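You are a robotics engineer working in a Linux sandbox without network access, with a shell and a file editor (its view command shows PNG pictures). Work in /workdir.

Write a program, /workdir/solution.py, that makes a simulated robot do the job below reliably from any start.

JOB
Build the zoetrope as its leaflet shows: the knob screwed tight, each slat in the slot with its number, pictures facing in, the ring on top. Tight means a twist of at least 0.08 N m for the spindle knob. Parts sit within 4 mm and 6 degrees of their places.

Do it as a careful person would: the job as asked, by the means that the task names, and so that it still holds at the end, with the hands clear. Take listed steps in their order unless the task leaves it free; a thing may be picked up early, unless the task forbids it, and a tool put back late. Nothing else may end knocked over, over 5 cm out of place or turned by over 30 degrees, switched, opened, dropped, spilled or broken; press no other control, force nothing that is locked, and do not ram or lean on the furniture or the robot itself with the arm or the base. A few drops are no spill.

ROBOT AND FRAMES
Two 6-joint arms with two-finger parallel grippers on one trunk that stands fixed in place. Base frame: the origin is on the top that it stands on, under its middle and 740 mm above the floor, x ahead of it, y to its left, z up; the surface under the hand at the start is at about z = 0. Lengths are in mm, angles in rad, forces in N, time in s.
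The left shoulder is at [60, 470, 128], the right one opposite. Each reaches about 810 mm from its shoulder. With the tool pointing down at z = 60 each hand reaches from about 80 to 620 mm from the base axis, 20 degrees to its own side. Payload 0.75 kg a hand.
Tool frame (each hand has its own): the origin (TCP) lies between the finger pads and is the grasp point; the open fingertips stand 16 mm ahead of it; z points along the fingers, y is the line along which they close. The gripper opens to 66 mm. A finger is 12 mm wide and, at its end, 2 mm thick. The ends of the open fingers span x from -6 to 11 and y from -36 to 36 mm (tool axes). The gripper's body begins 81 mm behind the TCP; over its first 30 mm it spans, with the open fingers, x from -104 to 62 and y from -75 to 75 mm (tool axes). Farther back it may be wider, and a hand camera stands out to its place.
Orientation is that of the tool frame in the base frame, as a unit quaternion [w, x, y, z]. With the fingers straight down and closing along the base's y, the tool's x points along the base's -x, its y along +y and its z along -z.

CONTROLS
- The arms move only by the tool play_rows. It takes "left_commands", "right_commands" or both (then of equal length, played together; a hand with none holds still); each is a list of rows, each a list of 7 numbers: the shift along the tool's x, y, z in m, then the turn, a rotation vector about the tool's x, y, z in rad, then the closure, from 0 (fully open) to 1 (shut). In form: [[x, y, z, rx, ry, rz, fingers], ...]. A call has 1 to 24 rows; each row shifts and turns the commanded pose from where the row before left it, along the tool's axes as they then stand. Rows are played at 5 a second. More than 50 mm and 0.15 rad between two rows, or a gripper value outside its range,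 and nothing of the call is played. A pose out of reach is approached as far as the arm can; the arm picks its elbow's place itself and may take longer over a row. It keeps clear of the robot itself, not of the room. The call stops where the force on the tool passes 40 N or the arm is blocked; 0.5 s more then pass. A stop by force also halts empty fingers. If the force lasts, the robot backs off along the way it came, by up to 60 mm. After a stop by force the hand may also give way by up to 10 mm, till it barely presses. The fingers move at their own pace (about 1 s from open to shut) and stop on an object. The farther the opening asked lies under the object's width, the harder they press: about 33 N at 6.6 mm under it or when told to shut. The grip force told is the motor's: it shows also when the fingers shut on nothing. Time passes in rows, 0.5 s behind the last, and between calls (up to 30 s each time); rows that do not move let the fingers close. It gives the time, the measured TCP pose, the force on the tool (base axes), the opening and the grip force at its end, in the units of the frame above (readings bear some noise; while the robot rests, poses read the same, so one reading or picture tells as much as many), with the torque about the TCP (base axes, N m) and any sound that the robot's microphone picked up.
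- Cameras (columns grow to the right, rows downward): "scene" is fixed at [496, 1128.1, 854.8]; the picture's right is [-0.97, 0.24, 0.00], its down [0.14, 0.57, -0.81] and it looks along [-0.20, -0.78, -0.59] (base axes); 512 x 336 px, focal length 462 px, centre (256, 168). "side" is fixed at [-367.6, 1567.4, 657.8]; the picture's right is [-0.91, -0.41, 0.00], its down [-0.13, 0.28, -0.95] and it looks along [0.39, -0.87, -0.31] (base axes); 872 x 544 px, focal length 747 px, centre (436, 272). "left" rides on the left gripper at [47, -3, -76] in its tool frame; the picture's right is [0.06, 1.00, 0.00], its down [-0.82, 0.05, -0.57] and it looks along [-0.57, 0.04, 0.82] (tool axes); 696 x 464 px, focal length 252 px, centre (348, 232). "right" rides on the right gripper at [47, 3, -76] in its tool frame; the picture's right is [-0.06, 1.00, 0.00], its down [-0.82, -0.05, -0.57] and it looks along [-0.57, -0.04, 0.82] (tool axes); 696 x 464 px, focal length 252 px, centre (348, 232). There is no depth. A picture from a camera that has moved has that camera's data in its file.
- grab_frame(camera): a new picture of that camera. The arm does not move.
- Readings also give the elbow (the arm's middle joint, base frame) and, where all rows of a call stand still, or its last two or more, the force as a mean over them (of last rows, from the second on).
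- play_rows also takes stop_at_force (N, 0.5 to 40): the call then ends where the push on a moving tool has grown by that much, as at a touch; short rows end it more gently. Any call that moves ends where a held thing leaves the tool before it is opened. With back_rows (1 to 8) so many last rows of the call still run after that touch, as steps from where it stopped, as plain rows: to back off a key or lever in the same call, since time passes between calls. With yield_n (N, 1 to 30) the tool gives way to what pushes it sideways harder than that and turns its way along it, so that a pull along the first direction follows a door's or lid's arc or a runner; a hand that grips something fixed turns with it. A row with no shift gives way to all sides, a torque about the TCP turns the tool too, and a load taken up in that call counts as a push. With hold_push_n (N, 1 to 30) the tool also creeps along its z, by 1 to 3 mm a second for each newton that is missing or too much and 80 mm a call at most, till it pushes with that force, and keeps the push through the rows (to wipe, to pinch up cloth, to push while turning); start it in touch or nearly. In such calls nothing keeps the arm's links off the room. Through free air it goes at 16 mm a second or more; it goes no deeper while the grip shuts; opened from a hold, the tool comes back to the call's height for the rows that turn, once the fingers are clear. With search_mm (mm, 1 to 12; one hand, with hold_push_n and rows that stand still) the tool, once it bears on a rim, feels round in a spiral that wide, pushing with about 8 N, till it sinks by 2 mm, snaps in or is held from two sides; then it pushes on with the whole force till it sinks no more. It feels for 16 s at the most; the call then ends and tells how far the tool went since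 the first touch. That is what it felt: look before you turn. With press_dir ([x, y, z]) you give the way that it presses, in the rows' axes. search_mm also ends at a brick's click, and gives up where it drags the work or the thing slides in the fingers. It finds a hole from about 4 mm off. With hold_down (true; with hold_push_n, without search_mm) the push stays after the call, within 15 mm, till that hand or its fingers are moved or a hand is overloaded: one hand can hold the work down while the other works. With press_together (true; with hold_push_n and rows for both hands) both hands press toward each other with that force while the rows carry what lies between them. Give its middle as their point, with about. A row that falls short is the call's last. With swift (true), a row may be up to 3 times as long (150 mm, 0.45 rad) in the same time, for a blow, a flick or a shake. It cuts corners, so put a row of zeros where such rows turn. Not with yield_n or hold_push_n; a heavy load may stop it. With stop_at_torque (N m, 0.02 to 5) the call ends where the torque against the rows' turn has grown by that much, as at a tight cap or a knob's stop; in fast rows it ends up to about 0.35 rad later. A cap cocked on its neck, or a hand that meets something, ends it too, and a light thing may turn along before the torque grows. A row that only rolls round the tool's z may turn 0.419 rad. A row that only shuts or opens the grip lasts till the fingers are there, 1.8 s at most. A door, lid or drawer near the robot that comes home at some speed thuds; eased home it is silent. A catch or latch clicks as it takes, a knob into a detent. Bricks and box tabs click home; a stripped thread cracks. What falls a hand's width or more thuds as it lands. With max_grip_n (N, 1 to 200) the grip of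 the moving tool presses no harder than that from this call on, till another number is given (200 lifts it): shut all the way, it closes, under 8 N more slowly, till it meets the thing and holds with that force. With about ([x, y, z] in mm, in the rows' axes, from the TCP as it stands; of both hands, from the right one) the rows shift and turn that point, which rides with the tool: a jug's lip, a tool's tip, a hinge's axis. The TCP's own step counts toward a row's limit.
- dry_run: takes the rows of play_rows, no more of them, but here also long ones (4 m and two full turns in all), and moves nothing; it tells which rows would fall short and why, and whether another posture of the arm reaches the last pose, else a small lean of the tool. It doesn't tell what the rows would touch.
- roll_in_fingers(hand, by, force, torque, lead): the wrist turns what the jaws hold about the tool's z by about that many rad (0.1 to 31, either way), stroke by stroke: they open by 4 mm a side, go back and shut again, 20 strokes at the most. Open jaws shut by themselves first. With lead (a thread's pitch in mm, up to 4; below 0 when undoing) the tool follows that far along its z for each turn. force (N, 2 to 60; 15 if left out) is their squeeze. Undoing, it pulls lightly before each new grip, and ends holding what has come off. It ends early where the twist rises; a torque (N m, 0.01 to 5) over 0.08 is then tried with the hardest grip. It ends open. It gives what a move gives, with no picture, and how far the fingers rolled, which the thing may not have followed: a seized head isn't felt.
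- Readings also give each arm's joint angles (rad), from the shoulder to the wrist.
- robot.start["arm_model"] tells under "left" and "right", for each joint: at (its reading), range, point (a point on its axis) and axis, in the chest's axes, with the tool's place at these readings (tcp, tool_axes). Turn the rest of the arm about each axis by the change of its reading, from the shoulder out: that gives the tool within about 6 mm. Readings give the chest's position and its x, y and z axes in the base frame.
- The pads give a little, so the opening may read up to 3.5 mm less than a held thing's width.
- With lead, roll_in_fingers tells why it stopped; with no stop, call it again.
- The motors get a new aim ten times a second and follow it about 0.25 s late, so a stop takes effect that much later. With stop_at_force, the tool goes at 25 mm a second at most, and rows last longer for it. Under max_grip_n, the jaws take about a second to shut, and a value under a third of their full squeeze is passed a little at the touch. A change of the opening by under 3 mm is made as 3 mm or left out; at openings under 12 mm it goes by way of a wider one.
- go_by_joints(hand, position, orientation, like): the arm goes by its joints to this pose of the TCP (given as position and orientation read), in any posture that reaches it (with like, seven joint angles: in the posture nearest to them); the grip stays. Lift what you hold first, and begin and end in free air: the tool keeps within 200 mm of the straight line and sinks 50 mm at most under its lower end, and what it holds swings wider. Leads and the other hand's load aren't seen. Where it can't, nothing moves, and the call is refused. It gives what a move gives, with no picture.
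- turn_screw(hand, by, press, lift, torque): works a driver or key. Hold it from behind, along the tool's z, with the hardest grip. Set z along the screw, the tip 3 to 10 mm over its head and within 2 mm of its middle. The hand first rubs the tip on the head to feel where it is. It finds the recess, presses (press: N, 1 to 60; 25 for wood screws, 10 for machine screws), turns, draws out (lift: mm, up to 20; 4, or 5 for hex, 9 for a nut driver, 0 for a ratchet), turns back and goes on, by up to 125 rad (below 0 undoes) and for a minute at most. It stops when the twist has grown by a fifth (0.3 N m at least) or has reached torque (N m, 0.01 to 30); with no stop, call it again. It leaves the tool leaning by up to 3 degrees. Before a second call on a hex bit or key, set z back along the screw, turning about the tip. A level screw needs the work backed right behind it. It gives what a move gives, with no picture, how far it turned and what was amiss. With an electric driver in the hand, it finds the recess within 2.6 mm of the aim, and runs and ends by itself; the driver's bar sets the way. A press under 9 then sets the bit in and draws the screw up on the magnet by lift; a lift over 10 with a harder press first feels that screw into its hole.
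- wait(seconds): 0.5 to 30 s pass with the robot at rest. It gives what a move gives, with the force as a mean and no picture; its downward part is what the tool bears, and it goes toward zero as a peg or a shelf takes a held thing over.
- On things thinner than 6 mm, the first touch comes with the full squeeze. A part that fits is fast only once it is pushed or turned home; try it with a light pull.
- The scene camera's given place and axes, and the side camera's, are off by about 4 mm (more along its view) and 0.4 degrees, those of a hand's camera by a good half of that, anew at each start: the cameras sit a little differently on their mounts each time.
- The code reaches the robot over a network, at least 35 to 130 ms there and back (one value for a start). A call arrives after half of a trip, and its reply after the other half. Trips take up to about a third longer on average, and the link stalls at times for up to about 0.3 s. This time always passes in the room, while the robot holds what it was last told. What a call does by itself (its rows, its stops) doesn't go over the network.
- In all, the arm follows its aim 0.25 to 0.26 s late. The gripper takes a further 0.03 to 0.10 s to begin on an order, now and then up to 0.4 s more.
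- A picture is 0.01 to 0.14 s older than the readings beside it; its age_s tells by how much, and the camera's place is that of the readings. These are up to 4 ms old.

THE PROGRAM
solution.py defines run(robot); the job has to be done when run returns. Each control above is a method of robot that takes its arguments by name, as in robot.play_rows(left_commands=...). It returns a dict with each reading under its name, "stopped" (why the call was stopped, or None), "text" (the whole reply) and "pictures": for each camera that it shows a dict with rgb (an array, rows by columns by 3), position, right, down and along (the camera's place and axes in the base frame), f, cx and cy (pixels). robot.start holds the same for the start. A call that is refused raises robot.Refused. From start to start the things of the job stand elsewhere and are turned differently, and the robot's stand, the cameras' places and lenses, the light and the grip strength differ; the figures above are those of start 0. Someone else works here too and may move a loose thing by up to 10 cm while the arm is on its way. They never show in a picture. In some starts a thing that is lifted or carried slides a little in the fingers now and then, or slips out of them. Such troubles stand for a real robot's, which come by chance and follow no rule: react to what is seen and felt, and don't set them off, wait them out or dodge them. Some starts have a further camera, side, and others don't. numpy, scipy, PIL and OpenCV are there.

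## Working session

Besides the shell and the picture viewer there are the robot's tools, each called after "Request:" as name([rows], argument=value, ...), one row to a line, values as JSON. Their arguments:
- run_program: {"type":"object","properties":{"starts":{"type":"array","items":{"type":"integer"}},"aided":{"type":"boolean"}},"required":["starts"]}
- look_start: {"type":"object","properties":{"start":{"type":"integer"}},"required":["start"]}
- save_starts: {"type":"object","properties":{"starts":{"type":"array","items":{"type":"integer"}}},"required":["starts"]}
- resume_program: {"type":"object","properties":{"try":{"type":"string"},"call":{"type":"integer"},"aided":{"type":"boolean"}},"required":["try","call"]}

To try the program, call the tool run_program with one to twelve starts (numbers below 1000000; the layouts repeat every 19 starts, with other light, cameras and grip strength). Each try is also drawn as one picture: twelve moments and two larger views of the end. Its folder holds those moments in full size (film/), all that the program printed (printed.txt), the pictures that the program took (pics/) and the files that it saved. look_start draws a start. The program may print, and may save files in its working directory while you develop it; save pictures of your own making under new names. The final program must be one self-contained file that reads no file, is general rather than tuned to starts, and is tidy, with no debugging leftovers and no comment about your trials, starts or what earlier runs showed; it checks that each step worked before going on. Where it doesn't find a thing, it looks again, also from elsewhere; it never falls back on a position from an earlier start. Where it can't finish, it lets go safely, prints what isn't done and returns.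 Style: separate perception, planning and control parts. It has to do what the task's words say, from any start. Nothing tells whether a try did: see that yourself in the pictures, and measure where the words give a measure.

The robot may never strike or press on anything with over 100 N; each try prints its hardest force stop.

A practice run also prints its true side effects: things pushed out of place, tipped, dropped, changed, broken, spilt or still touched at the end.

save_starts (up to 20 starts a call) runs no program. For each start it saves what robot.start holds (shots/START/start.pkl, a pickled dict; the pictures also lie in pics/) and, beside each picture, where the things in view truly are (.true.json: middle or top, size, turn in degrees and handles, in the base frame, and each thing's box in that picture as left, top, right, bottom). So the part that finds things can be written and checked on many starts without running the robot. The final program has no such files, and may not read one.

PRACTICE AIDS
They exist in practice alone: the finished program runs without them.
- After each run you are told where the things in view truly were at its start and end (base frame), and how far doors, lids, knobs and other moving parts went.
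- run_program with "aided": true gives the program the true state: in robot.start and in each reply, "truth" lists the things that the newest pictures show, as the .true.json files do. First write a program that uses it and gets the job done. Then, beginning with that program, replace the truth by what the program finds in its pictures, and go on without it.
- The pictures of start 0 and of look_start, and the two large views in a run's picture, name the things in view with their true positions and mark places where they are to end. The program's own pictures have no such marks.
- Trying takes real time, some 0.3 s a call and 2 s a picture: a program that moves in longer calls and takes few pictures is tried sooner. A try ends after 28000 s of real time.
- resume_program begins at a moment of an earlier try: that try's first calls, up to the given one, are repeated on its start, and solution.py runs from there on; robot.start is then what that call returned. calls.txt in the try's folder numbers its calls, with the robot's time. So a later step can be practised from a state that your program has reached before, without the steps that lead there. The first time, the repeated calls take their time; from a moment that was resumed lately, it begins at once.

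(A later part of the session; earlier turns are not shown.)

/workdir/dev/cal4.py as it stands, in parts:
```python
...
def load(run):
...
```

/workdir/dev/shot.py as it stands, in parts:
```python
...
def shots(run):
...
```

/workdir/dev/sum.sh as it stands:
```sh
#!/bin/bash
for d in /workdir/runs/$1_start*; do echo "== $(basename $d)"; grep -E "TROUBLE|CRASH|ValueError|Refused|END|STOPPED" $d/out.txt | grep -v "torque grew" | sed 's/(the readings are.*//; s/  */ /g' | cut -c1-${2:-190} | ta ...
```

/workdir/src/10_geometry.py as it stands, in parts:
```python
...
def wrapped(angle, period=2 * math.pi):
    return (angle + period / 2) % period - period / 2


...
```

Request:
run_program(starts=[113,115,118,119,120,126,127,128,130,132,134,137], aided=true)

```text
start 113: the program ran to its end; ended at 1020 s after 624 calls; force stops 0; side effects: none; picture: runs/038_start113/film.png
truly, at the start (base frame, mm): zoetrope foot middle [360.0, 9.0, 47.0], turned -111.0 degrees; brass bearing middle [472.0, 192.0, 15.0], turned -107.0 degrees; slotted disc middle [244.0, 388.0, 21.0], turned -154.0 degrees; white spacer middle [388.0, 129.0, 6.0], turned 0.0 degrees; picture slat middle [489.0, -231.0, 52.0], turned -91.0 degrees; picture slat middle [506.0, 371.0, 52.0], turned -90.0 degrees; picture slat middle [487.0, -393.0, 52.0], turned -91.0 degrees; picture slat middle [506.0, 209.0, 52.0], turned -90.0 degrees; picture slat middle [507.0, 479.0, 52.0], turned -90.0 degrees; picture slat middle [490.0, -177.0, 52.0], turned -91.0 degrees; picture slat middle [506.0, 317.0, 52.0], turned -90.0 degrees; picture slat middle [487.0, -339.0, 52.0], turned -91.0 degrees; picture slat middle [506.0, 425.0, 52.0], turned -90.0 degrees; picture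 slat middle [490.0, -123.0, 52.0], turned -91.0 degrees; picture slat middle [488.0, -285.0, 52.0], turned -91.0 degrees; picture slat middle [506.0, 263.0, 52.0], turned -90.0 degrees
truly, at the end (base frame, mm): zoetrope foot middle [227.0, -5.0, 47.0], turned -94.0 degrees; brass bearing middle [227.0, -5.0, 42.0], turned -151.0 degrees; slotted disc middle [227.0, -5.0, 61.0], turned 90.0 degrees; white spacer middle [227.0, -5.0, 80.0], turned -137.0 degrees; picture slat middle [168.0, 29.0, 95.0], turned 60.0 degrees; picture slat middle [193.0, 54.0, 95.0], turned 30.0 degrees; picture slat middle [227.0, 62.0, 95.0], turned 0.0 degrees; picture slat middle [260.0, 54.0, 95.0], turned -30.0 degrees; picture slat middle [286.0, 30.0, 95.0], turned -60.0 degrees; picture slat middle [294.0, -4.0, 95.0], turned -90.0 degrees; picture slat middle [285.0, -38.0, 95.0], turned -120.0 degrees; picture slat middle [261.0, -64.0, 95.0], turned -150.0 degrees; picture slat middle [227.0, -72.0, 95.0], turned -180.0 degrees; picture slat middle [194.0, -63.0, 95.0], turned 150.0 degrees; picture slat middle [168.0, -39.0, 95.0], turned 120.0 degrees; picture slat middle [159.0, -5.0, 95.0], turned 90.0 degrees
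The zoetrope is built.

start 115: the program ran to its end; ended at 1062 s after 709 calls; force stops 0; side effects: none; picture: runs/038_start115/film.png
truly, at the start (base frame, mm): zoetrope foot middle [325.0, 27.0, 47.0], turned -73.0 degrees; brass bearing middle [268.0, 428.0, 15.0], turned -29.0 degrees; slotted disc middle [274.0, 234.0, 22.0], turned -169.0 degrees; white spacer middle [459.0, 217.0, 15.0], turned 93.0 degrees; picture slat middle [483.0, -233.0, 52.0], turned -85.0 degrees; picture slat middle [494.0, 356.0, 52.0], turned -85.0 degrees; picture slat middle [497.0, -395.0, 52.0], turned -85.0 degrees; picture slat middle [507.0, 194.0, 52.0], turned -85.0 degrees; picture slat middle [485.0, 464.0, 52.0], turned -85.0 degrees; picture slat middle [479.0, -180.0, 52.0], turned -85.0 degrees; picture slat middle [498.0, 302.0, 52.0], turned -85.0 degrees; picture slat middle [492.0, -341.0, 52.0], turned -85.0 degrees; picture slat middle [489.0, 410.0, 52.0], turned -85.0 degrees; picture slat middle [475.0, -126.0, 52.0], turned -85.0 degrees; picture slat middle [488.0, -287.0, 52.0], turned -85.0 degrees; picture slat middle [502.0, 248.0, 52.0], turned -85.0 degrees
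truly, at the end (base frame, mm): zoetrope foot middle [237.0, -1.0, 47.0], turned -79.0 degrees; brass bearing middle [237.0, -1.0, 42.0], turned -47.0 degrees; slotted disc middle [237.0, -1.0, 61.0], turned 89.0 degrees; white spacer middle [237.0, -1.0, 80.0], turned -73.0 degrees; picture slat middle [180.0, 33.0, 95.0], turned 59.0 degrees; picture slat middle [203.0, 58.0, 95.0], turned 29.0 degrees; picture slat middle [238.0, 67.0, 95.0], turned -1.0 degrees; picture slat middle [271.0, 57.0, 95.0], turned -31.0 degrees; picture slat middle [295.0, 32.0, 95.0], turned -61.0 degrees; picture slat middle [305.0, -1.0, 95.0], turned -91.0 degrees; picture slat middle [296.0, -35.0, 95.0], turned -121.0 degrees; picture slat middle [270.0, -60.0, 95.0], turned -151.0 degrees; picture slat middle [236.0, -69.0, 95.0], turned 179.0 degrees; picture slat middle [203.0, -58.0, 95.0], turned 149.0 degrees; picture slat middle [178.0, -34.0, 95.0], turned 119.0 degrees; picture slat middle [170.0, 0.0, 95.0], turned 89.0 degrees
The zoetrope is built.

start 118: the program ran to its end; ended at 1017 s after 672 calls; force stops 0; side effects: none; picture: runs/038_start118/film.png
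truly, at the start (base frame, mm): zoetrope foot middle [352.0, 42.0, 47.0], turned -75.0 degrees; brass bearing middle [215.0, 426.0, 6.0], turned 131.0 degrees; slotted disc middle [255.0, 282.0, 22.0], turned 79.0 degrees; white spacer middle [290.0, 400.0, 15.0], turned -58.0 degrees; picture slat middle [479.0, -250.0, 52.0], turned -90.0 degrees; picture slat middle [504.0, 372.0, 52.0], turned -92.0 degrees; picture slat middle [479.0, -412.0, 52.0], turned -90.0 degrees; picture slat middle [500.0, 210.0, 52.0], turned -92.0 degrees; picture slat middle [507.0, 480.0, 52.0], turned -92.0 degrees; picture slat middle [479.0, -196.0, 52.0], turned -90.0 degrees; picture slat middle [503.0, 318.0, 52.0], turned -92.0 degrees; picture slat middle [479.0, -358.0, 52.0], turned -90.0 degrees; picture slat middle [506.0, 426.0, 52.0], turned -92.0 degrees; picture slat middle [478.0, -142.0, 52.0], turned -90.0 degrees; picture slat middle [479.0, -304.0, 52.0], turned -90.0 degrees; picture slat middle [501.0, 264.0, 52.0], turned -92.0 degrees
truly, at the end (base frame, mm): zoetrope foot middle [227.0, -3.0, 47.0], turned -71.0 degrees; brass bearing middle [227.0, -4.0, 42.0], turned 122.0 degrees; slotted disc middle [227.0, -4.0, 61.0], turned 91.0 degrees; white spacer middle [227.0, -4.0, 80.0], turned 136.0 degrees; picture slat middle [167.0, 30.0, 95.0], turned 61.0 degrees; picture slat middle [193.0, 54.0, 95.0], turned 31.0 degrees; picture slat middle [226.0, 63.0, 95.0], turned 1.0 degrees; picture slat middle [260.0, 56.0, 95.0], turned -29.0 degrees; picture slat middle [285.0, 31.0, 95.0], turned -59.0 degrees; picture slat middle [294.0, -3.0, 95.0], turned -89.0 degrees; picture slat middle [285.0, -36.0, 95.0], turned -119.0 degrees; picture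 slat middle [261.0, -62.0, 95.0], turned -149.0 degrees; picture slat middle [228.0, -70.0, 95.0], turned -179.0 degrees; picture slat middle [194.0, -62.0, 95.0], turned 151.0 degrees; picture slat middle [168.0, -39.0, 95.0], turned 121.0 degrees; picture slat middle [159.0, -4.0, 95.0], turned 91.0 degrees
The zoetrope is built.

start 119: the program ran to its end; ended at 1064 s after 703 calls; force stops 0; side effects: none; picture: runs/038_start119/film.png
truly, at the start (base frame, mm): zoetrope foot middle [266.0, 95.0, 47.0], turned -95.0 degrees; brass bearing middle [254.0, 453.0, 15.0], turned -164.0 degrees; slotted disc middle [311.0, 319.0, 22.0], turned -90.0 degrees; white spacer middle [113.0, 248.0, 6.0], turned -133.0 degrees; picture slat middle [431.0, -199.0, 52.0], turned -90.0 degrees; picture slat middle [461.0, 416.0, 52.0], turned -90.0 degrees; picture slat middle [430.0, -361.0, 52.0], turned -90.0 degrees; picture slat middle [461.0, 254.0, 52.0], turned -90.0 degrees; picture slat middle [461.0, 524.0, 52.0], turned -90.0 degrees; picture slat middle [431.0, -145.0, 52.0], turned -90.0 degrees; picture slat middle [461.0, 362.0, 52.0], turned -90.0 degrees; picture slat middle [430.0, -307.0, 52.0], turned -90.0 degrees; picture slat middle [461.0, 470.0, 52.0], turned -90.0 degrees; picture slat middle [431.0, -91.0, 52.0], turned -90.0 degrees; picture slat middle [430.0, -253.0, 52.0], turned -90.0 degrees; picture slat middle [461.0, 308.0, 52.0], turned -90.0 degrees
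truly, at the end (base frame, mm): zoetrope foot middle [231.0, 19.0, 47.0], turned -99.0 degrees; brass bearing middle [232.0, 19.0, 42.0], turned 136.0 degrees; slotted disc middle [231.0, 19.0, 61.0], turned 106.0 degrees; white spacer middle [231.0, 20.0, 80.0], turned 124.0 degrees; picture slat middle [167.0, 35.0, 95.0], turned 76.0 degrees; picture slat middle [183.0, 66.0, 95.0], turned 46.0 degrees; picture slat middle [213.0, 83.0, 95.0], turned 16.0 degrees; picture slat middle [247.0, 84.0, 95.0], turned -14.0 degrees; picture slat middle [277.0, 67.0, 95.0], turned -44.0 degrees; picture slat middle [296.0, 38.0, 95.0], turned -74.0 degrees; picture slat middle [295.0, 3.0, 95.0], turned -104.0 degrees; picture slat middle [280.0, -28.0, 95.0], turned -134.0 degrees; picture slat middle [250.0, -46.0, 95.0], turned -164.0 degrees; picture slat middle [215.0, -45.0, 95.0], turned 166.0 degrees; picture slat middle [185.0, -28.0, 95.0], turned 136.0 degrees; picture slat middle [168.0, 1.0, 95.0], turned 106.0 degrees
The zoetrope is built.

start 120: the program ran to its end; ended at 1055 s after 657 calls; force stops 0; side effects: none; picture: runs/038_start120/film.png
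truly, at the start (base frame, mm): zoetrope foot middle [318.0, 49.0, 47.0], turned -84.0 degrees; brass bearing middle [337.0, 438.0, 15.0], turned -171.0 degrees; slotted disc middle [227.0, 248.0, 21.0], turned -17.0 degrees; white spacer middle [242.0, 394.0, 15.0], turned 99.0 degrees; picture slat middle [511.0, -244.0, 52.0], turned -90.0 degrees; picture slat middle [495.0, 356.0, 52.0], turned -93.0 degrees; picture slat middle [511.0, -406.0, 52.0], turned -90.0 degrees; picture slat middle [487.0, 194.0, 52.0], turned -93.0 degrees; picture slat middle [500.0, 464.0, 52.0], turned -93.0 degrees; picture slat middle [511.0, -190.0, 52.0], turned -90.0 degrees; picture slat middle [492.0, 302.0, 52.0], turned -93.0 degrees; picture slat middle [511.0, -352.0, 52.0], turned -90.0 degrees; picture slat middle [497.0, 410.0, 52.0], turned -93.0 degrees; picture slat middle [511.0, -136.0, 52.0], turned -90.0 degrees; picture slat middle [511.0, -298.0, 52.0], turned -90.0 degrees; picture slat middle [490.0, 248.0, 52.0], turned -93.0 degrees
truly, at the end (base frame, mm): zoetrope foot middle [228.0, 3.0, 47.0], turned -84.0 degrees; brass bearing middle [228.0, 3.0, 42.0], turned 167.0 degrees; slotted disc middle [228.0, 4.0, 61.0], turned 90.0 degrees; white spacer middle [228.0, 3.0, 80.0], turned -68.0 degrees; picture slat middle [171.0, 38.0, 95.0], turned 60.0 degrees; picture slat middle [195.0, 62.0, 95.0], turned 30.0 degrees; picture slat middle [229.0, 70.0, 95.0], turned 0.0 degrees; picture slat middle [263.0, 62.0, 95.0], turned -30.0 degrees; picture slat middle [288.0, 37.0, 95.0], turned -61.0 degrees; picture slat middle [296.0, 3.0, 95.0], turned -90.0 degrees; picture slat middle [285.0, -30.0, 95.0], turned -120.0 degrees; picture slat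 middle [261.0, -54.0, 95.0], turned -150.0 degrees; picture slat middle [227.0, -64.0, 95.0], turned 179.0 degrees; picture slat middle [195.0, -53.0, 95.0], turned 150.0 degrees; picture slat middle [169.0, -30.0, 95.0], turned 120.0 degrees; picture slat middle [160.0, 4.0, 95.0], turned 90.0 degrees
The zoetrope is built.

start 126: the program ran to its end; ended at 979 s after 638 calls; force stops 0; side effects: none; picture: runs/038_start126/film.png
truly, at the start (base frame, mm): zoetrope foot middle [317.0, 60.0, 47.0], turned -83.0 degrees; brass bearing middle [411.0, 476.0, 15.0], turned 69.0 degrees; slotted disc middle [225.0, 301.0, 22.0], turned 6.0 degrees; white spacer middle [246.0, 423.0, 15.0], turned -120.0 degrees; picture slat middle [486.0, -207.0, 52.0], turned -85.0 degrees; picture slat middle [485.0, 343.0, 52.0], turned -92.0 degrees; picture slat middle [499.0, -368.0, 52.0], turned -85.0 degrees; picture slat middle [480.0, 182.0, 52.0], turned -92.0 degrees; picture slat middle [488.0, 451.0, 52.0], turned -92.0 degrees; picture slat middle [482.0, -153.0, 52.0], turned -85.0 degrees; picture slat middle [483.0, 290.0, 52.0], turned -92.0 degrees; picture slat middle [495.0, -314.0, 52.0], turned -85.0 degrees; picture slat middle [486.0, 397.0, 52.0], turned -92.0 degrees; picture slat middle [477.0, -99.0, 52.0], turned -85.0 degrees; picture slat middle [490.0, -260.0, 52.0], turned -85.0 degrees; picture slat middle [482.0, 236.0, 52.0], turned -92.0 degrees
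truly, at the end (base frame, mm): zoetrope foot middle [233.0, 13.0, 47.0], turned -88.0 degrees; slotted disc middle [233.0, 13.0, 61.0], turned 103.0 degrees; picture slat middle [170.0, 33.0, 95.0], turned 73.0 degrees; picture slat middle [187.0, 63.0, 95.0], turned 43.0 degrees; picture slat middle [218.0, 78.0, 95.0], turned 13.0 degrees; picture slat middle [253.0, 78.0, 95.0], turned -17.0 degrees; picture slat middle [283.0, 59.0, 95.0], turned -47.0 degrees; picture slat middle [299.0, 28.0, 95.0], turned -77.0 degrees; picture slat middle [298.0, -7.0, 95.0], turned -107.0 degrees; picture slat middle [279.0, -36.0, 95.0], turned -137.0 degrees; picture slat middle [248.0, -52.0, 95.0], turned -167.0 degrees; picture slat middle [214.0, -50.0, 95.0], turned 163.0 degrees; picture slat middle [185.0, -32.0, 95.0], turned 133.0 degrees; picture slat middle [166.0, -2.0, 95.0], turned 103.0 degrees; top ring middle [233.0, 13.0, 132.0], turned -56.0 degrees; spindle knob middle [233.0, 13.0, 95.0], turned 80.0 degrees
The zoetrope is built.

start 127: the program ran to its end; ended at 996 s after 652 calls; force stops 0; side effects: none; picture: runs/038_start127/film.png
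truly, at the start (base frame, mm): zoetrope foot middle [307.0, 90.0, 47.0], turned -74.0 degrees; brass bearing middle [241.0, 526.0, 15.0], turned -160.0 degrees; slotted disc middle [284.0, 321.0, 22.0], turned -88.0 degrees; white spacer middle [163.0, 242.0, 9.0], turned 102.0 degrees; picture slat middle [452.0, -171.0, 52.0], turned -90.0 degrees; picture slat middle [431.0, 422.0, 52.0], turned -88.0 degrees; picture slat middle [451.0, -333.0, 52.0], turned -90.0 degrees; picture slat middle [436.0, 260.0, 52.0], turned -88.0 degrees; picture slat middle [427.0, 530.0, 52.0], turned -88.0 degrees; picture slat middle [453.0, -117.0, 52.0], turned -90.0 degrees; picture slat middle [432.0, 368.0, 52.0], turned -88.0 degrees; picture slat middle [451.0, -279.0, 52.0], turned -90.0 degrees; picture slat middle [429.0, 476.0, 52.0], turned -88.0 degrees; picture slat middle [453.0, -63.0, 52.0], turned -90.0 degrees; picture slat middle [452.0, -225.0, 52.0], turned -90.0 degrees; picture slat middle [434.0, 314.0, 52.0], turned -88.0 degrees
truly, at the end (base frame, mm): zoetrope foot middle [235.0, 51.0, 47.0], turned -78.0 degrees; brass bearing middle [235.0, 51.0, 42.0], turned 165.0 degrees; slotted disc middle [235.0, 51.0, 61.0], turned 136.0 degrees; white spacer middle [235.0, 51.0, 80.0], turned -47.0 degrees; picture slat middle [170.0, 33.0, 95.0], turned 106.0 degrees; picture slat middle [169.0, 68.0, 95.0], turned 76.0 degrees; picture slat middle [186.0, 99.0, 95.0], turned 46.0 degrees; picture slat middle [217.0, 115.0, 95.0], turned 16.0 degrees; picture slat middle [252.0, 117.0, 95.0], turned -14.0 degrees; picture slat middle [282.0, 99.0, 95.0], turned -44.0 degrees; picture slat middle [301.0, 70.0, 95.0], turned -74.0 degrees; picture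 slat middle [301.0, 35.0, 95.0], turned -104.0 degrees; picture slat middle [283.0, 4.0, 95.0], turned -134.0 degrees; picture slat middle [254.0, -14.0, 95.0], turned -164.0 degrees; picture slat middle [219.0, -14.0, 95.0], turned 166.0 degrees; picture slat middle [188.0, 3.0, 95.0], turned 136.0 degrees
The zoetrope is built.

start 128: the program ran to its end; ended at 1055 s after 681 calls; force stops 0; side effects: none; picture: runs/038_start128/film.png
truly, at the start (base frame, mm): zoetrope foot middle [237.0, 59.0, 47.0], turned -105.0 degrees; brass bearing middle [123.0, 290.0, 6.0], turned 29.0 degrees; slotted disc middle [261.0, 269.0, 22.0], turned -90.0 degrees; white spacer middle [109.0, 345.0, 6.0], turned -127.0 degrees; picture slat middle [395.0, -256.0, 52.0], turned -89.0 degrees; picture slat middle [411.0, 366.0, 52.0], turned -90.0 degrees; picture slat middle [398.0, -418.0, 52.0], turned -89.0 degrees; picture slat middle [411.0, 204.0, 52.0], turned -90.0 degrees; picture slat middle [411.0, 474.0, 52.0], turned -90.0 degrees; picture slat middle [394.0, -202.0, 52.0], turned -89.0 degrees; picture slat middle [411.0, 312.0, 52.0], turned -90.0 degrees; picture slat middle [397.0, -364.0, 52.0], turned -89.0 degrees; picture slat middle [411.0, 420.0, 52.0], turned -90.0 degrees; picture slat middle [393.0, -148.0, 52.0], turned -89.0 degrees; picture slat middle [396.0, -310.0, 52.0], turned -89.0 degrees; picture slat middle [411.0, 258.0, 52.0], turned -90.0 degrees
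truly, at the end (base frame, mm): zoetrope foot middle [233.0, 0.0, 47.0], turned -113.0 degrees; brass bearing middle [233.0, 0.0, 42.0], turned 29.0 degrees; slotted disc middle [233.0, 0.0, 61.0], turned 90.0 degrees; white spacer middle [233.0, 0.0, 80.0], turned 25.0 degrees; picture slat middle [176.0, 33.0, 95.0], turned 60.0 degrees; picture slat middle [200.0, 57.0, 95.0], turned 30.0 degrees; picture slat middle [233.0, 67.0, 95.0], turned 0.0 degrees; picture slat middle [267.0, 58.0, 95.0], turned -30.0 degrees; picture slat middle [292.0, 35.0, 95.0], turned -59.0 degrees; picture slat middle [302.0, 1.0, 95.0], turned -90.0 degrees; picture slat middle [293.0, -33.0, 95.0], turned -120.0 degrees; picture slat middle [268.0, -58.0, 95.0], turned -150.0 degrees; picture slat middle [234.0, -68.0, 95.0], turned -180.0 degrees; picture slat middle [200.0, -58.0, 95.0], turned 150.0 degrees; picture slat middle [176.0, -33.0, 95.0], turned 120.0 degrees; picture slat middle [167.0, 0.0, 95.0], turned 90.0 degrees
The zoetrope is built.

start 130: the program ran to its end; ended at 996 s after 657 calls; force stops 0; side effects: none; picture: runs/038_start130/film.png
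truly, at the start (base frame, mm): zoetrope foot middle [324.0, 32.0, 47.0], turned -89.0 degrees; brass bearing middle [222.0, 68.0, 6.0], turned 33.0 degrees; slotted disc middle [237.0, 285.0, 22.0], turned 166.0 degrees; white spacer middle [284.0, 416.0, 15.0], turned -1.0 degrees; picture slat middle [496.0, -243.0, 52.0], turned -91.0 degrees; picture slat middle [487.0, 372.0, 52.0], turned -89.0 degrees; picture slat middle [494.0, -405.0, 52.0], turned -91.0 degrees; picture slat middle [490.0, 210.0, 52.0], turned -89.0 degrees; picture slat middle [485.0, 480.0, 52.0], turned -89.0 degrees; picture slat middle [497.0, -189.0, 52.0], turned -91.0 degrees; picture slat middle [488.0, 318.0, 52.0], turned -89.0 degrees; picture slat middle [495.0, -351.0, 52.0], turned -91.0 degrees; picture slat middle [486.0, 426.0, 52.0], turned -89.0 degrees; picture slat middle [498.0, -135.0, 52.0], turned -91.0 degrees; picture slat middle [495.0, -297.0, 52.0], turned -91.0 degrees; picture slat middle [489.0, 264.0, 52.0], turned -89.0 degrees
truly, at the end (base frame, mm): zoetrope foot middle [289.0, 1.0, 47.0], turned -90.0 degrees; brass bearing middle [289.0, 1.0, 42.0], turned 119.0 degrees; slotted disc middle [289.0, 1.0, 61.0], turned 88.0 degrees; white spacer middle [289.0, 1.0, 80.0], turned -149.0 degrees; picture slat middle [233.0, 36.0, 95.0], turned 58.0 degrees; picture slat middle [258.0, 59.0, 95.0], turned 28.0 degrees; picture slat middle [291.0, 69.0, 95.0], turned -2.0 degrees; picture slat middle [324.0, 57.0, 95.0], turned -32.0 degrees; picture slat middle [347.0, 32.0, 95.0], turned -62.0 degrees; picture slat middle [357.0, -1.0, 95.0], turned -92.0 degrees; picture slat middle [347.0, -34.0, 95.0], turned -122.0 degrees; picture slat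 middle [321.0, -57.0, 95.0], turned -152.0 degrees; picture slat middle [287.0, -68.0, 95.0], turned 178.0 degrees; picture slat middle [254.0, -57.0, 95.0], turned 148.0 degrees; picture slat middle [229.0, -31.0, 95.0], turned 118.0 degrees; picture slat middle [223.0, 3.0, 95.0], turned 88.0 degrees
The zoetrope is built.

start 132: the program ran to its end; ended at 1041 s after 623 calls; force stops 0; side effects: none; picture: runs/038_start132/film.png
truly, at the start (base frame, mm): zoetrope foot middle [360.0, 9.0, 47.0], turned -111.0 degrees; brass bearing middle [472.0, 192.0, 15.0], turned -107.0 degrees; slotted disc middle [244.0, 388.0, 21.0], turned -154.0 degrees; white spacer middle [388.0, 130.0, 6.0], turned 0.0 degrees; picture slat middle [489.0, -231.0, 52.0], turned -91.0 degrees; picture slat middle [506.0, 371.0, 52.0], turned -90.0 degrees; picture slat middle [487.0, -393.0, 52.0], turned -91.0 degrees; picture slat middle [505.0, 209.0, 52.0], turned -90.0 degrees; picture slat middle [506.0, 479.0, 52.0], turned -90.0 degrees; picture slat middle [490.0, -177.0, 52.0], turned -91.0 degrees; picture slat middle [506.0, 317.0, 52.0], turned -90.0 degrees; picture slat middle [488.0, -339.0, 52.0], turned -91.0 degrees; picture slat middle [506.0, 425.0, 52.0], turned -90.0 degrees; picture slat middle [490.0, -123.0, 52.0], turned -91.0 degrees; picture slat middle [488.0, -285.0, 52.0], turned -91.0 degrees; picture slat middle [506.0, 263.0, 52.0], turned -90.0 degrees
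truly, at the end (base frame, mm): zoetrope foot middle [227.0, -4.0, 47.0], turned -104.0 degrees; brass bearing middle [227.0, -5.0, 42.0], turned 175.0 degrees; slotted disc middle [227.0, -4.0, 61.0], turned 89.0 degrees; white spacer middle [227.0, -4.0, 80.0], turned -90.0 degrees; picture slat middle [170.0, 30.0, 95.0], turned 59.0 degrees; picture slat middle [195.0, 53.0, 95.0], turned 29.0 degrees; picture slat middle [228.0, 64.0, 95.0], turned -1.0 degrees; picture slat middle [262.0, 54.0, 95.0], turned -31.0 degrees; picture slat middle [285.0, 28.0, 95.0], turned -61.0 degrees; picture slat middle [294.0, -5.0, 95.0], turned -91.0 degrees; picture slat middle [285.0, -39.0, 95.0], turned -121.0 degrees; picture slat middle [260.0, -64.0, 95.0], turned -151.0 degrees; picture slat middle [226.0, -73.0, 95.0], turned 179.0 degrees; picture slat middle [193.0, -62.0, 95.0], turned 149.0 degrees; picture slat middle [169.0, -37.0, 95.0], turned 119.0 degrees; picture slat middle [160.0, -3.0, 95.0], turned 89.0 degrees
The zoetrope is built.

start 134: the program ran to its end; ended at 1042 s after 682 calls; force stops 0; side effects: none; picture: runs/038_start134/film.png
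truly, at the start (base frame, mm): zoetrope foot middle [325.0, 27.0, 47.0], turned -73.0 degrees; brass bearing middle [268.0, 428.0, 15.0], turned -29.0 degrees; slotted disc middle [274.0, 234.0, 22.0], turned -169.0 degrees; white spacer middle [459.0, 217.0, 15.0], turned 93.0 degrees; picture slat middle [483.0, -233.0, 52.0], turned -85.0 degrees; picture slat middle [494.0, 356.0, 52.0], turned -85.0 degrees; picture slat middle [497.0, -395.0, 52.0], turned -85.0 degrees; picture slat middle [507.0, 194.0, 52.0], turned -85.0 degrees; picture slat middle [485.0, 464.0, 52.0], turned -85.0 degrees; picture slat middle [479.0, -180.0, 52.0], turned -85.0 degrees; picture slat middle [498.0, 302.0, 52.0], turned -85.0 degrees; picture slat middle [492.0, -341.0, 52.0], turned -85.0 degrees; picture slat middle [489.0, 410.0, 52.0], turned -85.0 degrees; picture slat middle [475.0, -126.0, 52.0], turned -85.0 degrees; picture slat middle [488.0, -287.0, 52.0], turned -85.0 degrees; picture slat middle [502.0, 248.0, 52.0], turned -85.0 degrees
truly, at the end (base frame, mm): zoetrope foot middle [241.0, 4.0, 47.0], turned -66.0 degrees; brass bearing middle [241.0, 4.0, 42.0], turned -16.0 degrees; slotted disc middle [241.0, 4.0, 61.0], turned 90.0 degrees; white spacer middle [241.0, 4.0, 80.0], turned -5.0 degrees; picture slat middle [182.0, 38.0, 95.0], turned 60.0 degrees; picture slat middle [208.0, 63.0, 95.0], turned 30.0 degrees; picture slat middle [241.0, 71.0, 95.0], turned 0.0 degrees; picture slat middle [276.0, 63.0, 95.0], turned -30.0 degrees; picture slat middle [300.0, 38.0, 95.0], turned -61.0 degrees; picture slat middle [307.0, 4.0, 95.0], turned -90.0 degrees; picture slat middle [300.0, -31.0, 95.0], turned -121.0 degrees; picture slat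 middle [275.0, -55.0, 95.0], turned -151.0 degrees; picture slat middle [240.0, -63.0, 95.0], turned 180.0 degrees; picture slat middle [207.0, -53.0, 95.0], turned 150.0 degrees; picture slat middle [182.0, -29.0, 95.0], turned 119.0 degrees; picture slat middle [173.0, 5.0, 95.0], turned 90.0 degrees
The zoetrope is built.

start 137: the program ran to its end; ended at 1027 s after 641 calls; force stops 0; side effects: none; picture: runs/038_start137/film.png
truly, at the start (base frame, mm): zoetrope foot middle [352.0, 42.0, 47.0], turned -75.0 degrees; brass bearing middle [215.0, 426.0, 6.0], turned 131.0 degrees; slotted disc middle [255.0, 282.0, 22.0], turned 79.0 degrees; white spacer middle [290.0, 400.0, 15.0], turned -58.0 degrees; picture slat middle [479.0, -250.0, 52.0], turned -90.0 degrees; picture slat middle [504.0, 372.0, 52.0], turned -92.0 degrees; picture slat middle [479.0, -412.0, 52.0], turned -90.0 degrees; picture slat middle [500.0, 210.0, 52.0], turned -92.0 degrees; picture slat middle [507.0, 480.0, 52.0], turned -92.0 degrees; picture slat middle [479.0, -196.0, 52.0], turned -90.0 degrees; picture slat middle [503.0, 318.0, 52.0], turned -92.0 degrees; picture slat middle [479.0, -358.0, 52.0], turned -90.0 degrees; picture slat middle [506.0, 426.0, 52.0], turned -92.0 degrees; picture slat middle [478.0, -142.0, 52.0], turned -90.0 degrees; picture slat middle [479.0, -304.0, 52.0], turned -90.0 degrees; picture slat middle [501.0, 264.0, 52.0], turned -92.0 degrees
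truly, at the end (base frame, mm): zoetrope foot middle [237.0, 1.0, 47.0], turned -73.0 degrees; brass bearing middle [237.0, 0.0, 42.0], turned 119.0 degrees; slotted disc middle [237.0, 1.0, 61.0], turned 90.0 degrees; white spacer middle [237.0, 1.0, 80.0], turned 103.0 degrees; picture slat middle [178.0, 34.0, 95.0], turned 60.0 degrees; picture slat middle [203.0, 59.0, 95.0], turned 30.0 degrees; picture slat middle [236.0, 69.0, 95.0], turned 0.0 degrees; picture slat middle [271.0, 60.0, 95.0], turned -30.0 degrees; picture slat middle [296.0, 35.0, 95.0], turned -60.0 degrees; picture slat middle [305.0, 0.0, 95.0], turned -90.0 degrees; picture slat middle [296.0, -33.0, 95.0], turned -120.0 degrees; picture slat middle [270.0, -57.0, 95.0], turned -150.0 degrees; picture slat middle [237.0, -66.0, 95.0], turned -180.0 degrees; picture slat middle [204.0, -57.0, 95.0], turned 150.0 degrees; picture slat middle [179.0, -33.0, 95.0], turned 120.0 degrees; picture slat middle [170.0, 1.0, 95.0], turned 90.0 degrees
The zoetrope is built.
```

```bash
cd /workdir; dev/sum.sh 038; grep -h fit_fingers runs/038_*/out.txt | awk '{print $6}' | tr '\n' ' '; cat > tmp/a.py <<'E'
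exec(open('/workdir/dev/shot.py').read())
for run in sorted(glob.glob('runs/03[578]_*')):
    S=pickle.load(open(run+'/shots.pkl','rb')); out=[]
    for d in S:
        T={t['name']:t for t in d['truth'] or []}
        if 'knob' in d['mounted'] and 'spindle knob' in T and 'zoetrope foot' in T:
            out.append((len(d['mounted'])-5, round(wrapped(T['spindle knob']['yaw']-T['zoetrope foot']['yaw'],360)), T['spindle knob']['centre'][2]))
    print(run[5:], out[:10], '...', out[-3:])
E
python tmp/a.py | cut -c1-330
```

```text
== 038_start113
 624 1020 END ['foot', 'bearing', 'disc', 'spacer', 'knob', 1, 2, 3, 4, 5, 6, 7, 8, 9, 10, 11, 12, 'ring'] cpu 93
== 038_start115
 116 181 TROUBLE study the left hand's pictures of the foot do not agree
 709 1062 END ['foot', 'bearing', 'disc', 'spacer', 'knob', 1, 2, 3, 4, 5, 6, 7, 8, 9, 10, 11, 12, 'ring'] cpu 78
== 038_start118
 672 1017 END ['foot', 'bearing', 'disc', 'spacer', 'knob', 1, 2, 3, 4, 5, 6, 7, 8, 9, 10, 11, 12, 'ring'] cpu 94
== 038_start119
 213 311 STOPPED stopped in row 3 (left hand): it sank and bears again, or is held from two sides; the commanded pose is now the measured one
 703 1064 END ['foot', 'bearing', 'disc', 'spacer', 'knob', 1, 2, 3, 4, 5, 6, 7, 8, 9, 10, 11, 12, 'ring'] cpu 73
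== 038_start120
 657 1055 END ['foot', 'bearing', 'disc', 'spacer', 'knob', 1, 2, 3, 4, 5, 6, 7, 8, 9, 10, 11, 12, 'ring'] cpu 74
== 038_start126
 638 979 END ['foot', 'bearing', 'disc', 'spacer', 'knob', 1, 2, 3, 4, 5, 6, 7, 8, 9, 10, 11, 12, 'ring'] cpu 72
== 038_start127
 652 996 END ['foot', 'bearing', 'disc', 'spacer', 'knob', 1, 2, 3, 4, 5, 6, 7, 8, 9, 10, 11, 12, 'ring'] cpu 74
== 038_start128
 655 1013 TROUBLE check_seat the ring does not sit in its place
 681 1055 END ['foot', 'bearing', 'disc', 'spacer', 'knob', 1, 2, 3, 4, 5, 6, 7, 8, 9, 10, 11, 12, 'ring'] cpu 74
== 038_start130
 657 996 END ['foot', 'bearing', 'disc', 'spacer', 'knob', 1, 2, 3, 4, 5, 6, 7, 8, 9, 10, 11, 12, 'ring'] cpu 67
== 038_start132
 623 1041 END ['foot', 'bearing', 'disc', 'spacer', 'knob', 1, 2, 3, 4, 5, 6, 7, 8, 9, 10, 11, 12, 'ring'] cpu 100
== 038_start134
 682 1042 END ['foot', 'bearing', 'disc', 'spacer', 'knob', 1, 2, 3, 4, 5, 6, 7, 8, 9, 10, 11, 12, 'ring'] cpu 74
== 038_start137
 641 1027 END ['foot', 'bearing', 'disc', 'spacer', 'knob', 1, 2, 3, 4, 5, 6, 7, 8, 9, 10, 11, 12, 'ring'] cpu 74
fit(1.00,64) fit(1.00,64) fit(1.00,64) fit(1.00,64) fit(0.98,63) fit(1.00,64) fit(1.00,64) fit(0.95,61) fit(1.00,64) fit(1.00,64) fit(0.97,62) fit(1.00,64) fit(0.97,62) fit(0.92,59) fit(0.98,63) fit(0.98,63) fit(1.00,64) fit(1.00,64) fit(1.00,64) fit(1.00,64) fit(1.00,64) fit(1.00,64) fit(0.97,62) fit(1.00,64) 035_start100 [] ... []
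035_start102 [] ... []
035_start103 [] ... []
035_start106 [] ... []
035_start107 [] ... []
035_start109 [] ... []
035_start111 [] ... []
035_start112 [] ... []
035_start113 [] ... []
035_start91 [] ... []
035_start95 [] ... []
035_start96 [] ... []
037_start109 [] ... []
037_start113 [] ... []
037_start114 [] ... []
037_start116 [] ... []
037_start117 [] ... []
037_start121 [] ... []
037_start122 [] ... []
037_start123 [] ... []
037_start124 [] ... []
037_start125 [] ... []
037_start129 [] ... []
037_start131 [] ... []
038_start113 [] ... []
038_start115 [(0, 117, 102.0), (0, -172, 101.0), (0, -105, 100.0), (0, -28, 99.0), (0, 40, 98.0), (0, 112, 97.0), (0, -180, 96.0), (0, 50, 95.0), (0, 50, 95.0), (0, 50, 95.0)] ... [(10, 50, 95.0), (11, 50, 95.0), (12, 50, 95.0)]
038_start118 [] ... []
038_start119 [] ... []
038_start120 [] ... []
038_start126 [] ... []
038_start127 [] ... []
038_start128 [] ... []
038_start130 [] ... []
038_start132 [] ... []
038_start134 [] ... []
038_start137 [] ... []
```

```bash
cd /workdir; sed -n '/ tighten_knob/,/KEPT 1$/p' runs/038_start115/out.txt | grep -E "roll|fit_at_seat" | cut -c1-150 | tail -22; for r in runs/038_*; do echo -n "$r: "; sed -n '/ tighten_knob/,/KEPT 1$/p' $r/out.txt | grep -E "roll" | awk '{printf "%s ", $NF}' | tail -c 120; echo; done; sed -n '/slip_on bearing/,/slip_on disc/p' runs/038_start115/out.txt | head -70 | cut -c1-200
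```

```text
 256   362   roll R -5.10 -> True j5 -2.54 z 112.2 mz 0.00
 262   371   roll R 5.09 0.22 -> True j5 2.54 z 102.4 mz 0.02
 264   376   roll R -5.10 -> True j5 -2.54 z 102.4 mz 0.01
 269   384   roll R 5.09 0.22 -> True j5 2.55 z 104.4 mz 0.04
 271   388   roll R -5.10 -> True j5 -2.54 z 104.4 mz -0.05
 275   396   roll R 5.09 0.22 -> True j5 2.55 z 103.1 mz 0.01
 277   401   roll R -5.10 -> True j5 -2.55 z 103.0 mz 0.01
 282   409   roll R 5.10 0.22 -> True j5 2.54 z 102.7 mz 0.02
 284   414   roll R -5.10 -> True j5 -2.54 z 102.6 mz 0.04
 289   422   roll R 5.09 0.22 -> True j5 2.54 z 104.8 mz 0.00
 291   427   roll R -5.10 -> True j5 -2.54 z 104.7 mz 0.01
 296   436   roll R 5.09 0.22 -> True j5 2.55 z 103.2 mz -0.01
 298   440   roll R -5.10 -> True j5 -2.55 z 102.6 mz 0.02
 307   450   roll R 5.10 0.22 -> False j5 -0.24 z 104.3 mz -0.17
 308   451   roll R 0.04 -> True j5 -0.23 z 104.3 mz 0.17
 309   452   roll R 0.04 -> True j5 -0.20 z 104.3 mz 0.20
 310   452   roll R 0.04 -> True j5 -0.18 z 104.3 mz 0.37
 314   456   fit_at_seat v77 knob -> fit(0.61,38) fit(0.61,38) d[ 0.3 -0.4 -0.  -0.2 -1.1  2.5] est [235.1  -3.5  96.5] ^0.4>-0 
runs/038_start113: -0.01 0.00 0.00 0.02 0.00 -0.02 -0.02 0.03 -0.04 0.03 -0.02 0.05 -0.02 -0.16 0.06 0.19 0.16 0.22 
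runs/038_start115: 0.00 0.02 0.01 0.04 -0.05 0.01 0.01 0.02 0.04 0.00 0.01 -0.01 0.02 -0.17 0.17 0.20 0.37 
runs/038_start118: 0.05 0.01 -0.01 0.08 0.06 0.03 0.02 0.04 0.01 0.00 0.01 0.04 0.01 -0.18 0.14 0.19 0.21 
runs/038_start119: 0.00 -0.01 0.00 -0.01 -0.01 -0.03 0.02 0.05 -0.01 -0.03 0.04 0.02 -0.01 -0.14 0.16 0.29 
runs/038_start120: -0.01 0.00 -0.01 0.04 0.00 -0.02 0.01 0.00 -0.02 -0.02 -0.03 0.00 0.01 -0.16 0.15 0.13 0.21 
runs/038_start126: 0.00 0.01 -0.01 0.02 0.00 0.03 0.01 0.07 0.00 0.03 -0.04 0.01 -0.03 -0.08 0.22 
runs/038_start127: -0.06 0.02 0.00 0.01 0.00 0.04 -0.03 0.02 0.00 0.04 -0.03 0.01 0.03 -0.15 0.13 0.20 0.38 
runs/038_start128: -0.03 0.01 0.02 0.04 -0.01 0.03 -0.01 0.04 0.03 0.05 0.02 0.03 0.01 -0.15 0.13 0.16 0.16 0.34 
runs/038_start130: 0.00 -0.01 0.00 0.01 0.00 0.04 0.03 0.06 0.01 0.05 0.00 0.04 -0.01 -0.15 0.08 0.21 
runs/038_start132: -0.03 0.08 -0.04 0.01 0.00 0.06 0.01 0.04 -0.04 0.02 -0.04 0.07 0.01 -0.10 0.19 0.39 
runs/038_start134: -0.02 0.02 -0.01 0.05 0.03 0.03 0.00 0.03 0.00 -0.02 0.02 0.04 0.03 -0.12 0.00 0.15 0.17 0.19 0.14 0.20 0.25 
runs/038_start137: 0.02 0.02 0.03 0.03 0.00 0.03 -0.06 0.01 -0.01 0.08 -0.01 0.00 0.01 -0.18 0.16 0.28 
  74   117  slip_on bearing
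  74   117   bring_foot_near 
  74   117    way_to_better_site  -> ([235.   0.   0.])
  74   117    way_to_better_site  -> ([235.   0.   0.])
  74   117    choose_grip foot -> (L,[ 1.8 -3.  70. ]^180.0>120,29.74) tool [242.3  41.2  70. ]^0.0>-60
  78   127    sight v36 foot -> True fit(0.77,113) d[-0.1  0.   0.2  0.5  0.3 -0.3] m2 est [240.1  44.6  47.5] ^0.0>0 true [242.0, 46.0, 47.0] ^0>-72.0
  78   127    refit v36 foot -> True fit(0.77,113) d[-0.1  0.   0.2  0.5  0.3 -0.3] est [240.1  44.6  47.5] ^0.0>0 true [242.0, 46.0, 47.0] ^0>-72.0
  85   134    close_on L -> True gap 7.6 off [ 0.2  0.2 -0.3 -0.7 -0.1 -0.6]
  85   134    way_to_better_site  -> ([235.   0.   0.])
  93   144    study L foot
  96   148     sight v37 foot -> True fit(0.72,116) d[-0.   0.1  0.2 -8.2  3.8 -0.1] m0 est [235.6  -0.2  47.5] ^0.0>0 true [237.0, 1.0, 47.0] ^0>-72.0
  98   150     sight v38 foot -> False fit(0.70,100) d[ 0.1 -0.2 -0.4 -6.4 -1.6  0. ]
  98   150     find foot
 101   156      sight v39 foot -> True fit(0.88,143) d[ 0.  -0.  -0.  -0.1  0.6  0.5] m1 est [234.9  -0.1  47.5] ^0.0>0 true [237.0, 1.0, 47.0] ^0>-72.0
 101   156      recognise foot [235.6  -0.2  -0. ] -> v39 est [234.9  -0.1  47.5] ^0.0>0 true [237.0, 1.0, 47.0] ^0>-72.0
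 104   162     sight v40 foot -> True fit(0.88,143) d[-0.2 -0.4 -0.4  0.2 -0.8 -0. ] m1 est [234.9  -0.   47.5] ^0.0>0 true [237.0, 1.0, 47.0] ^0>-72.0
 106   164     sight v41 foot -> False fit(0.65,94) d[  0.1  -0.1   0.  -10.5  -0.8   0.3]
 106   164     find foot
 109   170      sight v42 foot -> True fit(0.91,146) d[ 0.   0.  -0.   0.   0.2  0. ] m1 est [235.    0.1  47.5] ^0.0>0 true [237.0, 1.0, 47.0] ^0>-72.0
 109   170      recognise foot [234.9  -0.   -0. ] -> v42 est [235.    0.1  47.5] ^0.0>0 true [237.0, 1.0, 47.0] ^0>-72.0
 112   176     sight v43 foot -> True fit(0.81,131) d[ 0.1 -0.1 -0.1  0.3 -0.2 -0.1] m0 est [235.    0.1  47.5] ^0.0>0 true [237.0, 1.0, 47.0] ^0>-72.0
 114   178     sight v44 foot -> False fit(0.72,101) d[-0.  -0.2  0.2 -4.9  6.1  0.7]
 114   178     find foot
 116   181      sight v45 foot -> True fit(0.80,126) d[-0.2  0.7  0.2 -0.9  0.8  0.4] m1 est [235.    0.1  47.5] ^0.0>0 true [237.0, 1.0, 47.0] ^0>-72.0
 116   181      recognise foot [235.    0.1  -0. ] -> v45 est [235.    0.1  47.5] ^0.0>0 true [237.0, 1.0, 47.0] ^0>-72.0
 116   181     TROUBLE study the left hand's pictures of the foot do not agree
 116   181  EXC Trouble("the left hand's pictures of the foot do not agree") [('mount', 2851), ('mount', 2674), ('slip_on', 2384), ('bring_foot_near', 2309), ('study', 1826)]
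 116   181  slip_on bearing
 116   181   bring_foot_near 
 116   181    way_to_better_site  -> ()
 116   181   pick bearing
 116   181    choose_grip bearing -> (L,[ 3.4 -0.9 17.5]^180.0>165,48.00) tool [267.6 427.   26.3]^0.2>-15
 119   186    refit v46 bearing -> True fit(0.92,71) d[ 0.2 -0.2  0.  -0.3 -0.2 -0.3] est [263.9 427.6  14.4] ^0.4>-0 true [268.0, 428.0, 15.0] ^0>-29.0
 126   193    close_on L -> True gap 23.8 off [-0.1 -0.8  0.2  3.3 -0.6  1.7]
 130   200   check_load L -> v47 fit(0.67,41) d[ 0.4  0.3  0.1 -0.1 -0.8 -1. ] slid [ 0.1  0.5 -0.1 -0.7 -0.5  1. ]est [235.9   0.1 107.5] ^1.2>-45 true [239.0, 4.0, 110.0] ^1>-78.0
 130   200   confirm_base L v47
 130   200    sight v47 foot -> True fit(0.85,92) d[-0.  -0.1  0.3 -0.7 -0.4  0.1] m1 est [235.1   0.   47.5] ^0.0>0 true [237.0, 1.0, 47.0] ^0>-72.0
 133   204   lower 15.4 went 9.0 [ 0.3 -0.5 91.5] gap 23.4
 134   205   lower 10.0 went 5.3 [-0.7 -1.3 86.2] gap 23.4
 138   212  check_seat bearing
 139   212   sight v48 foot -> True fit(0.89,111) d[ 0.  -0.1  0.2  0.2  0.2 -0. ] m1 est [235.3   0.2  47.5] ^0.0>0 true [237.0, 1.0, 47.0] ^0>-72.0
 139   212   fit_at_seat v48 bearing -> fit(0.73,32) fit(0.73,32) d[-0.2  0.2  0.  -0.4 -0.4  0.4] est [234.8  -0.2  42.4] ^0.2>-0 true [237.0, 1.0, 42.0] ^0>-80.0
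 139   212  KEPT disc
 139   212  slip_on disc
```

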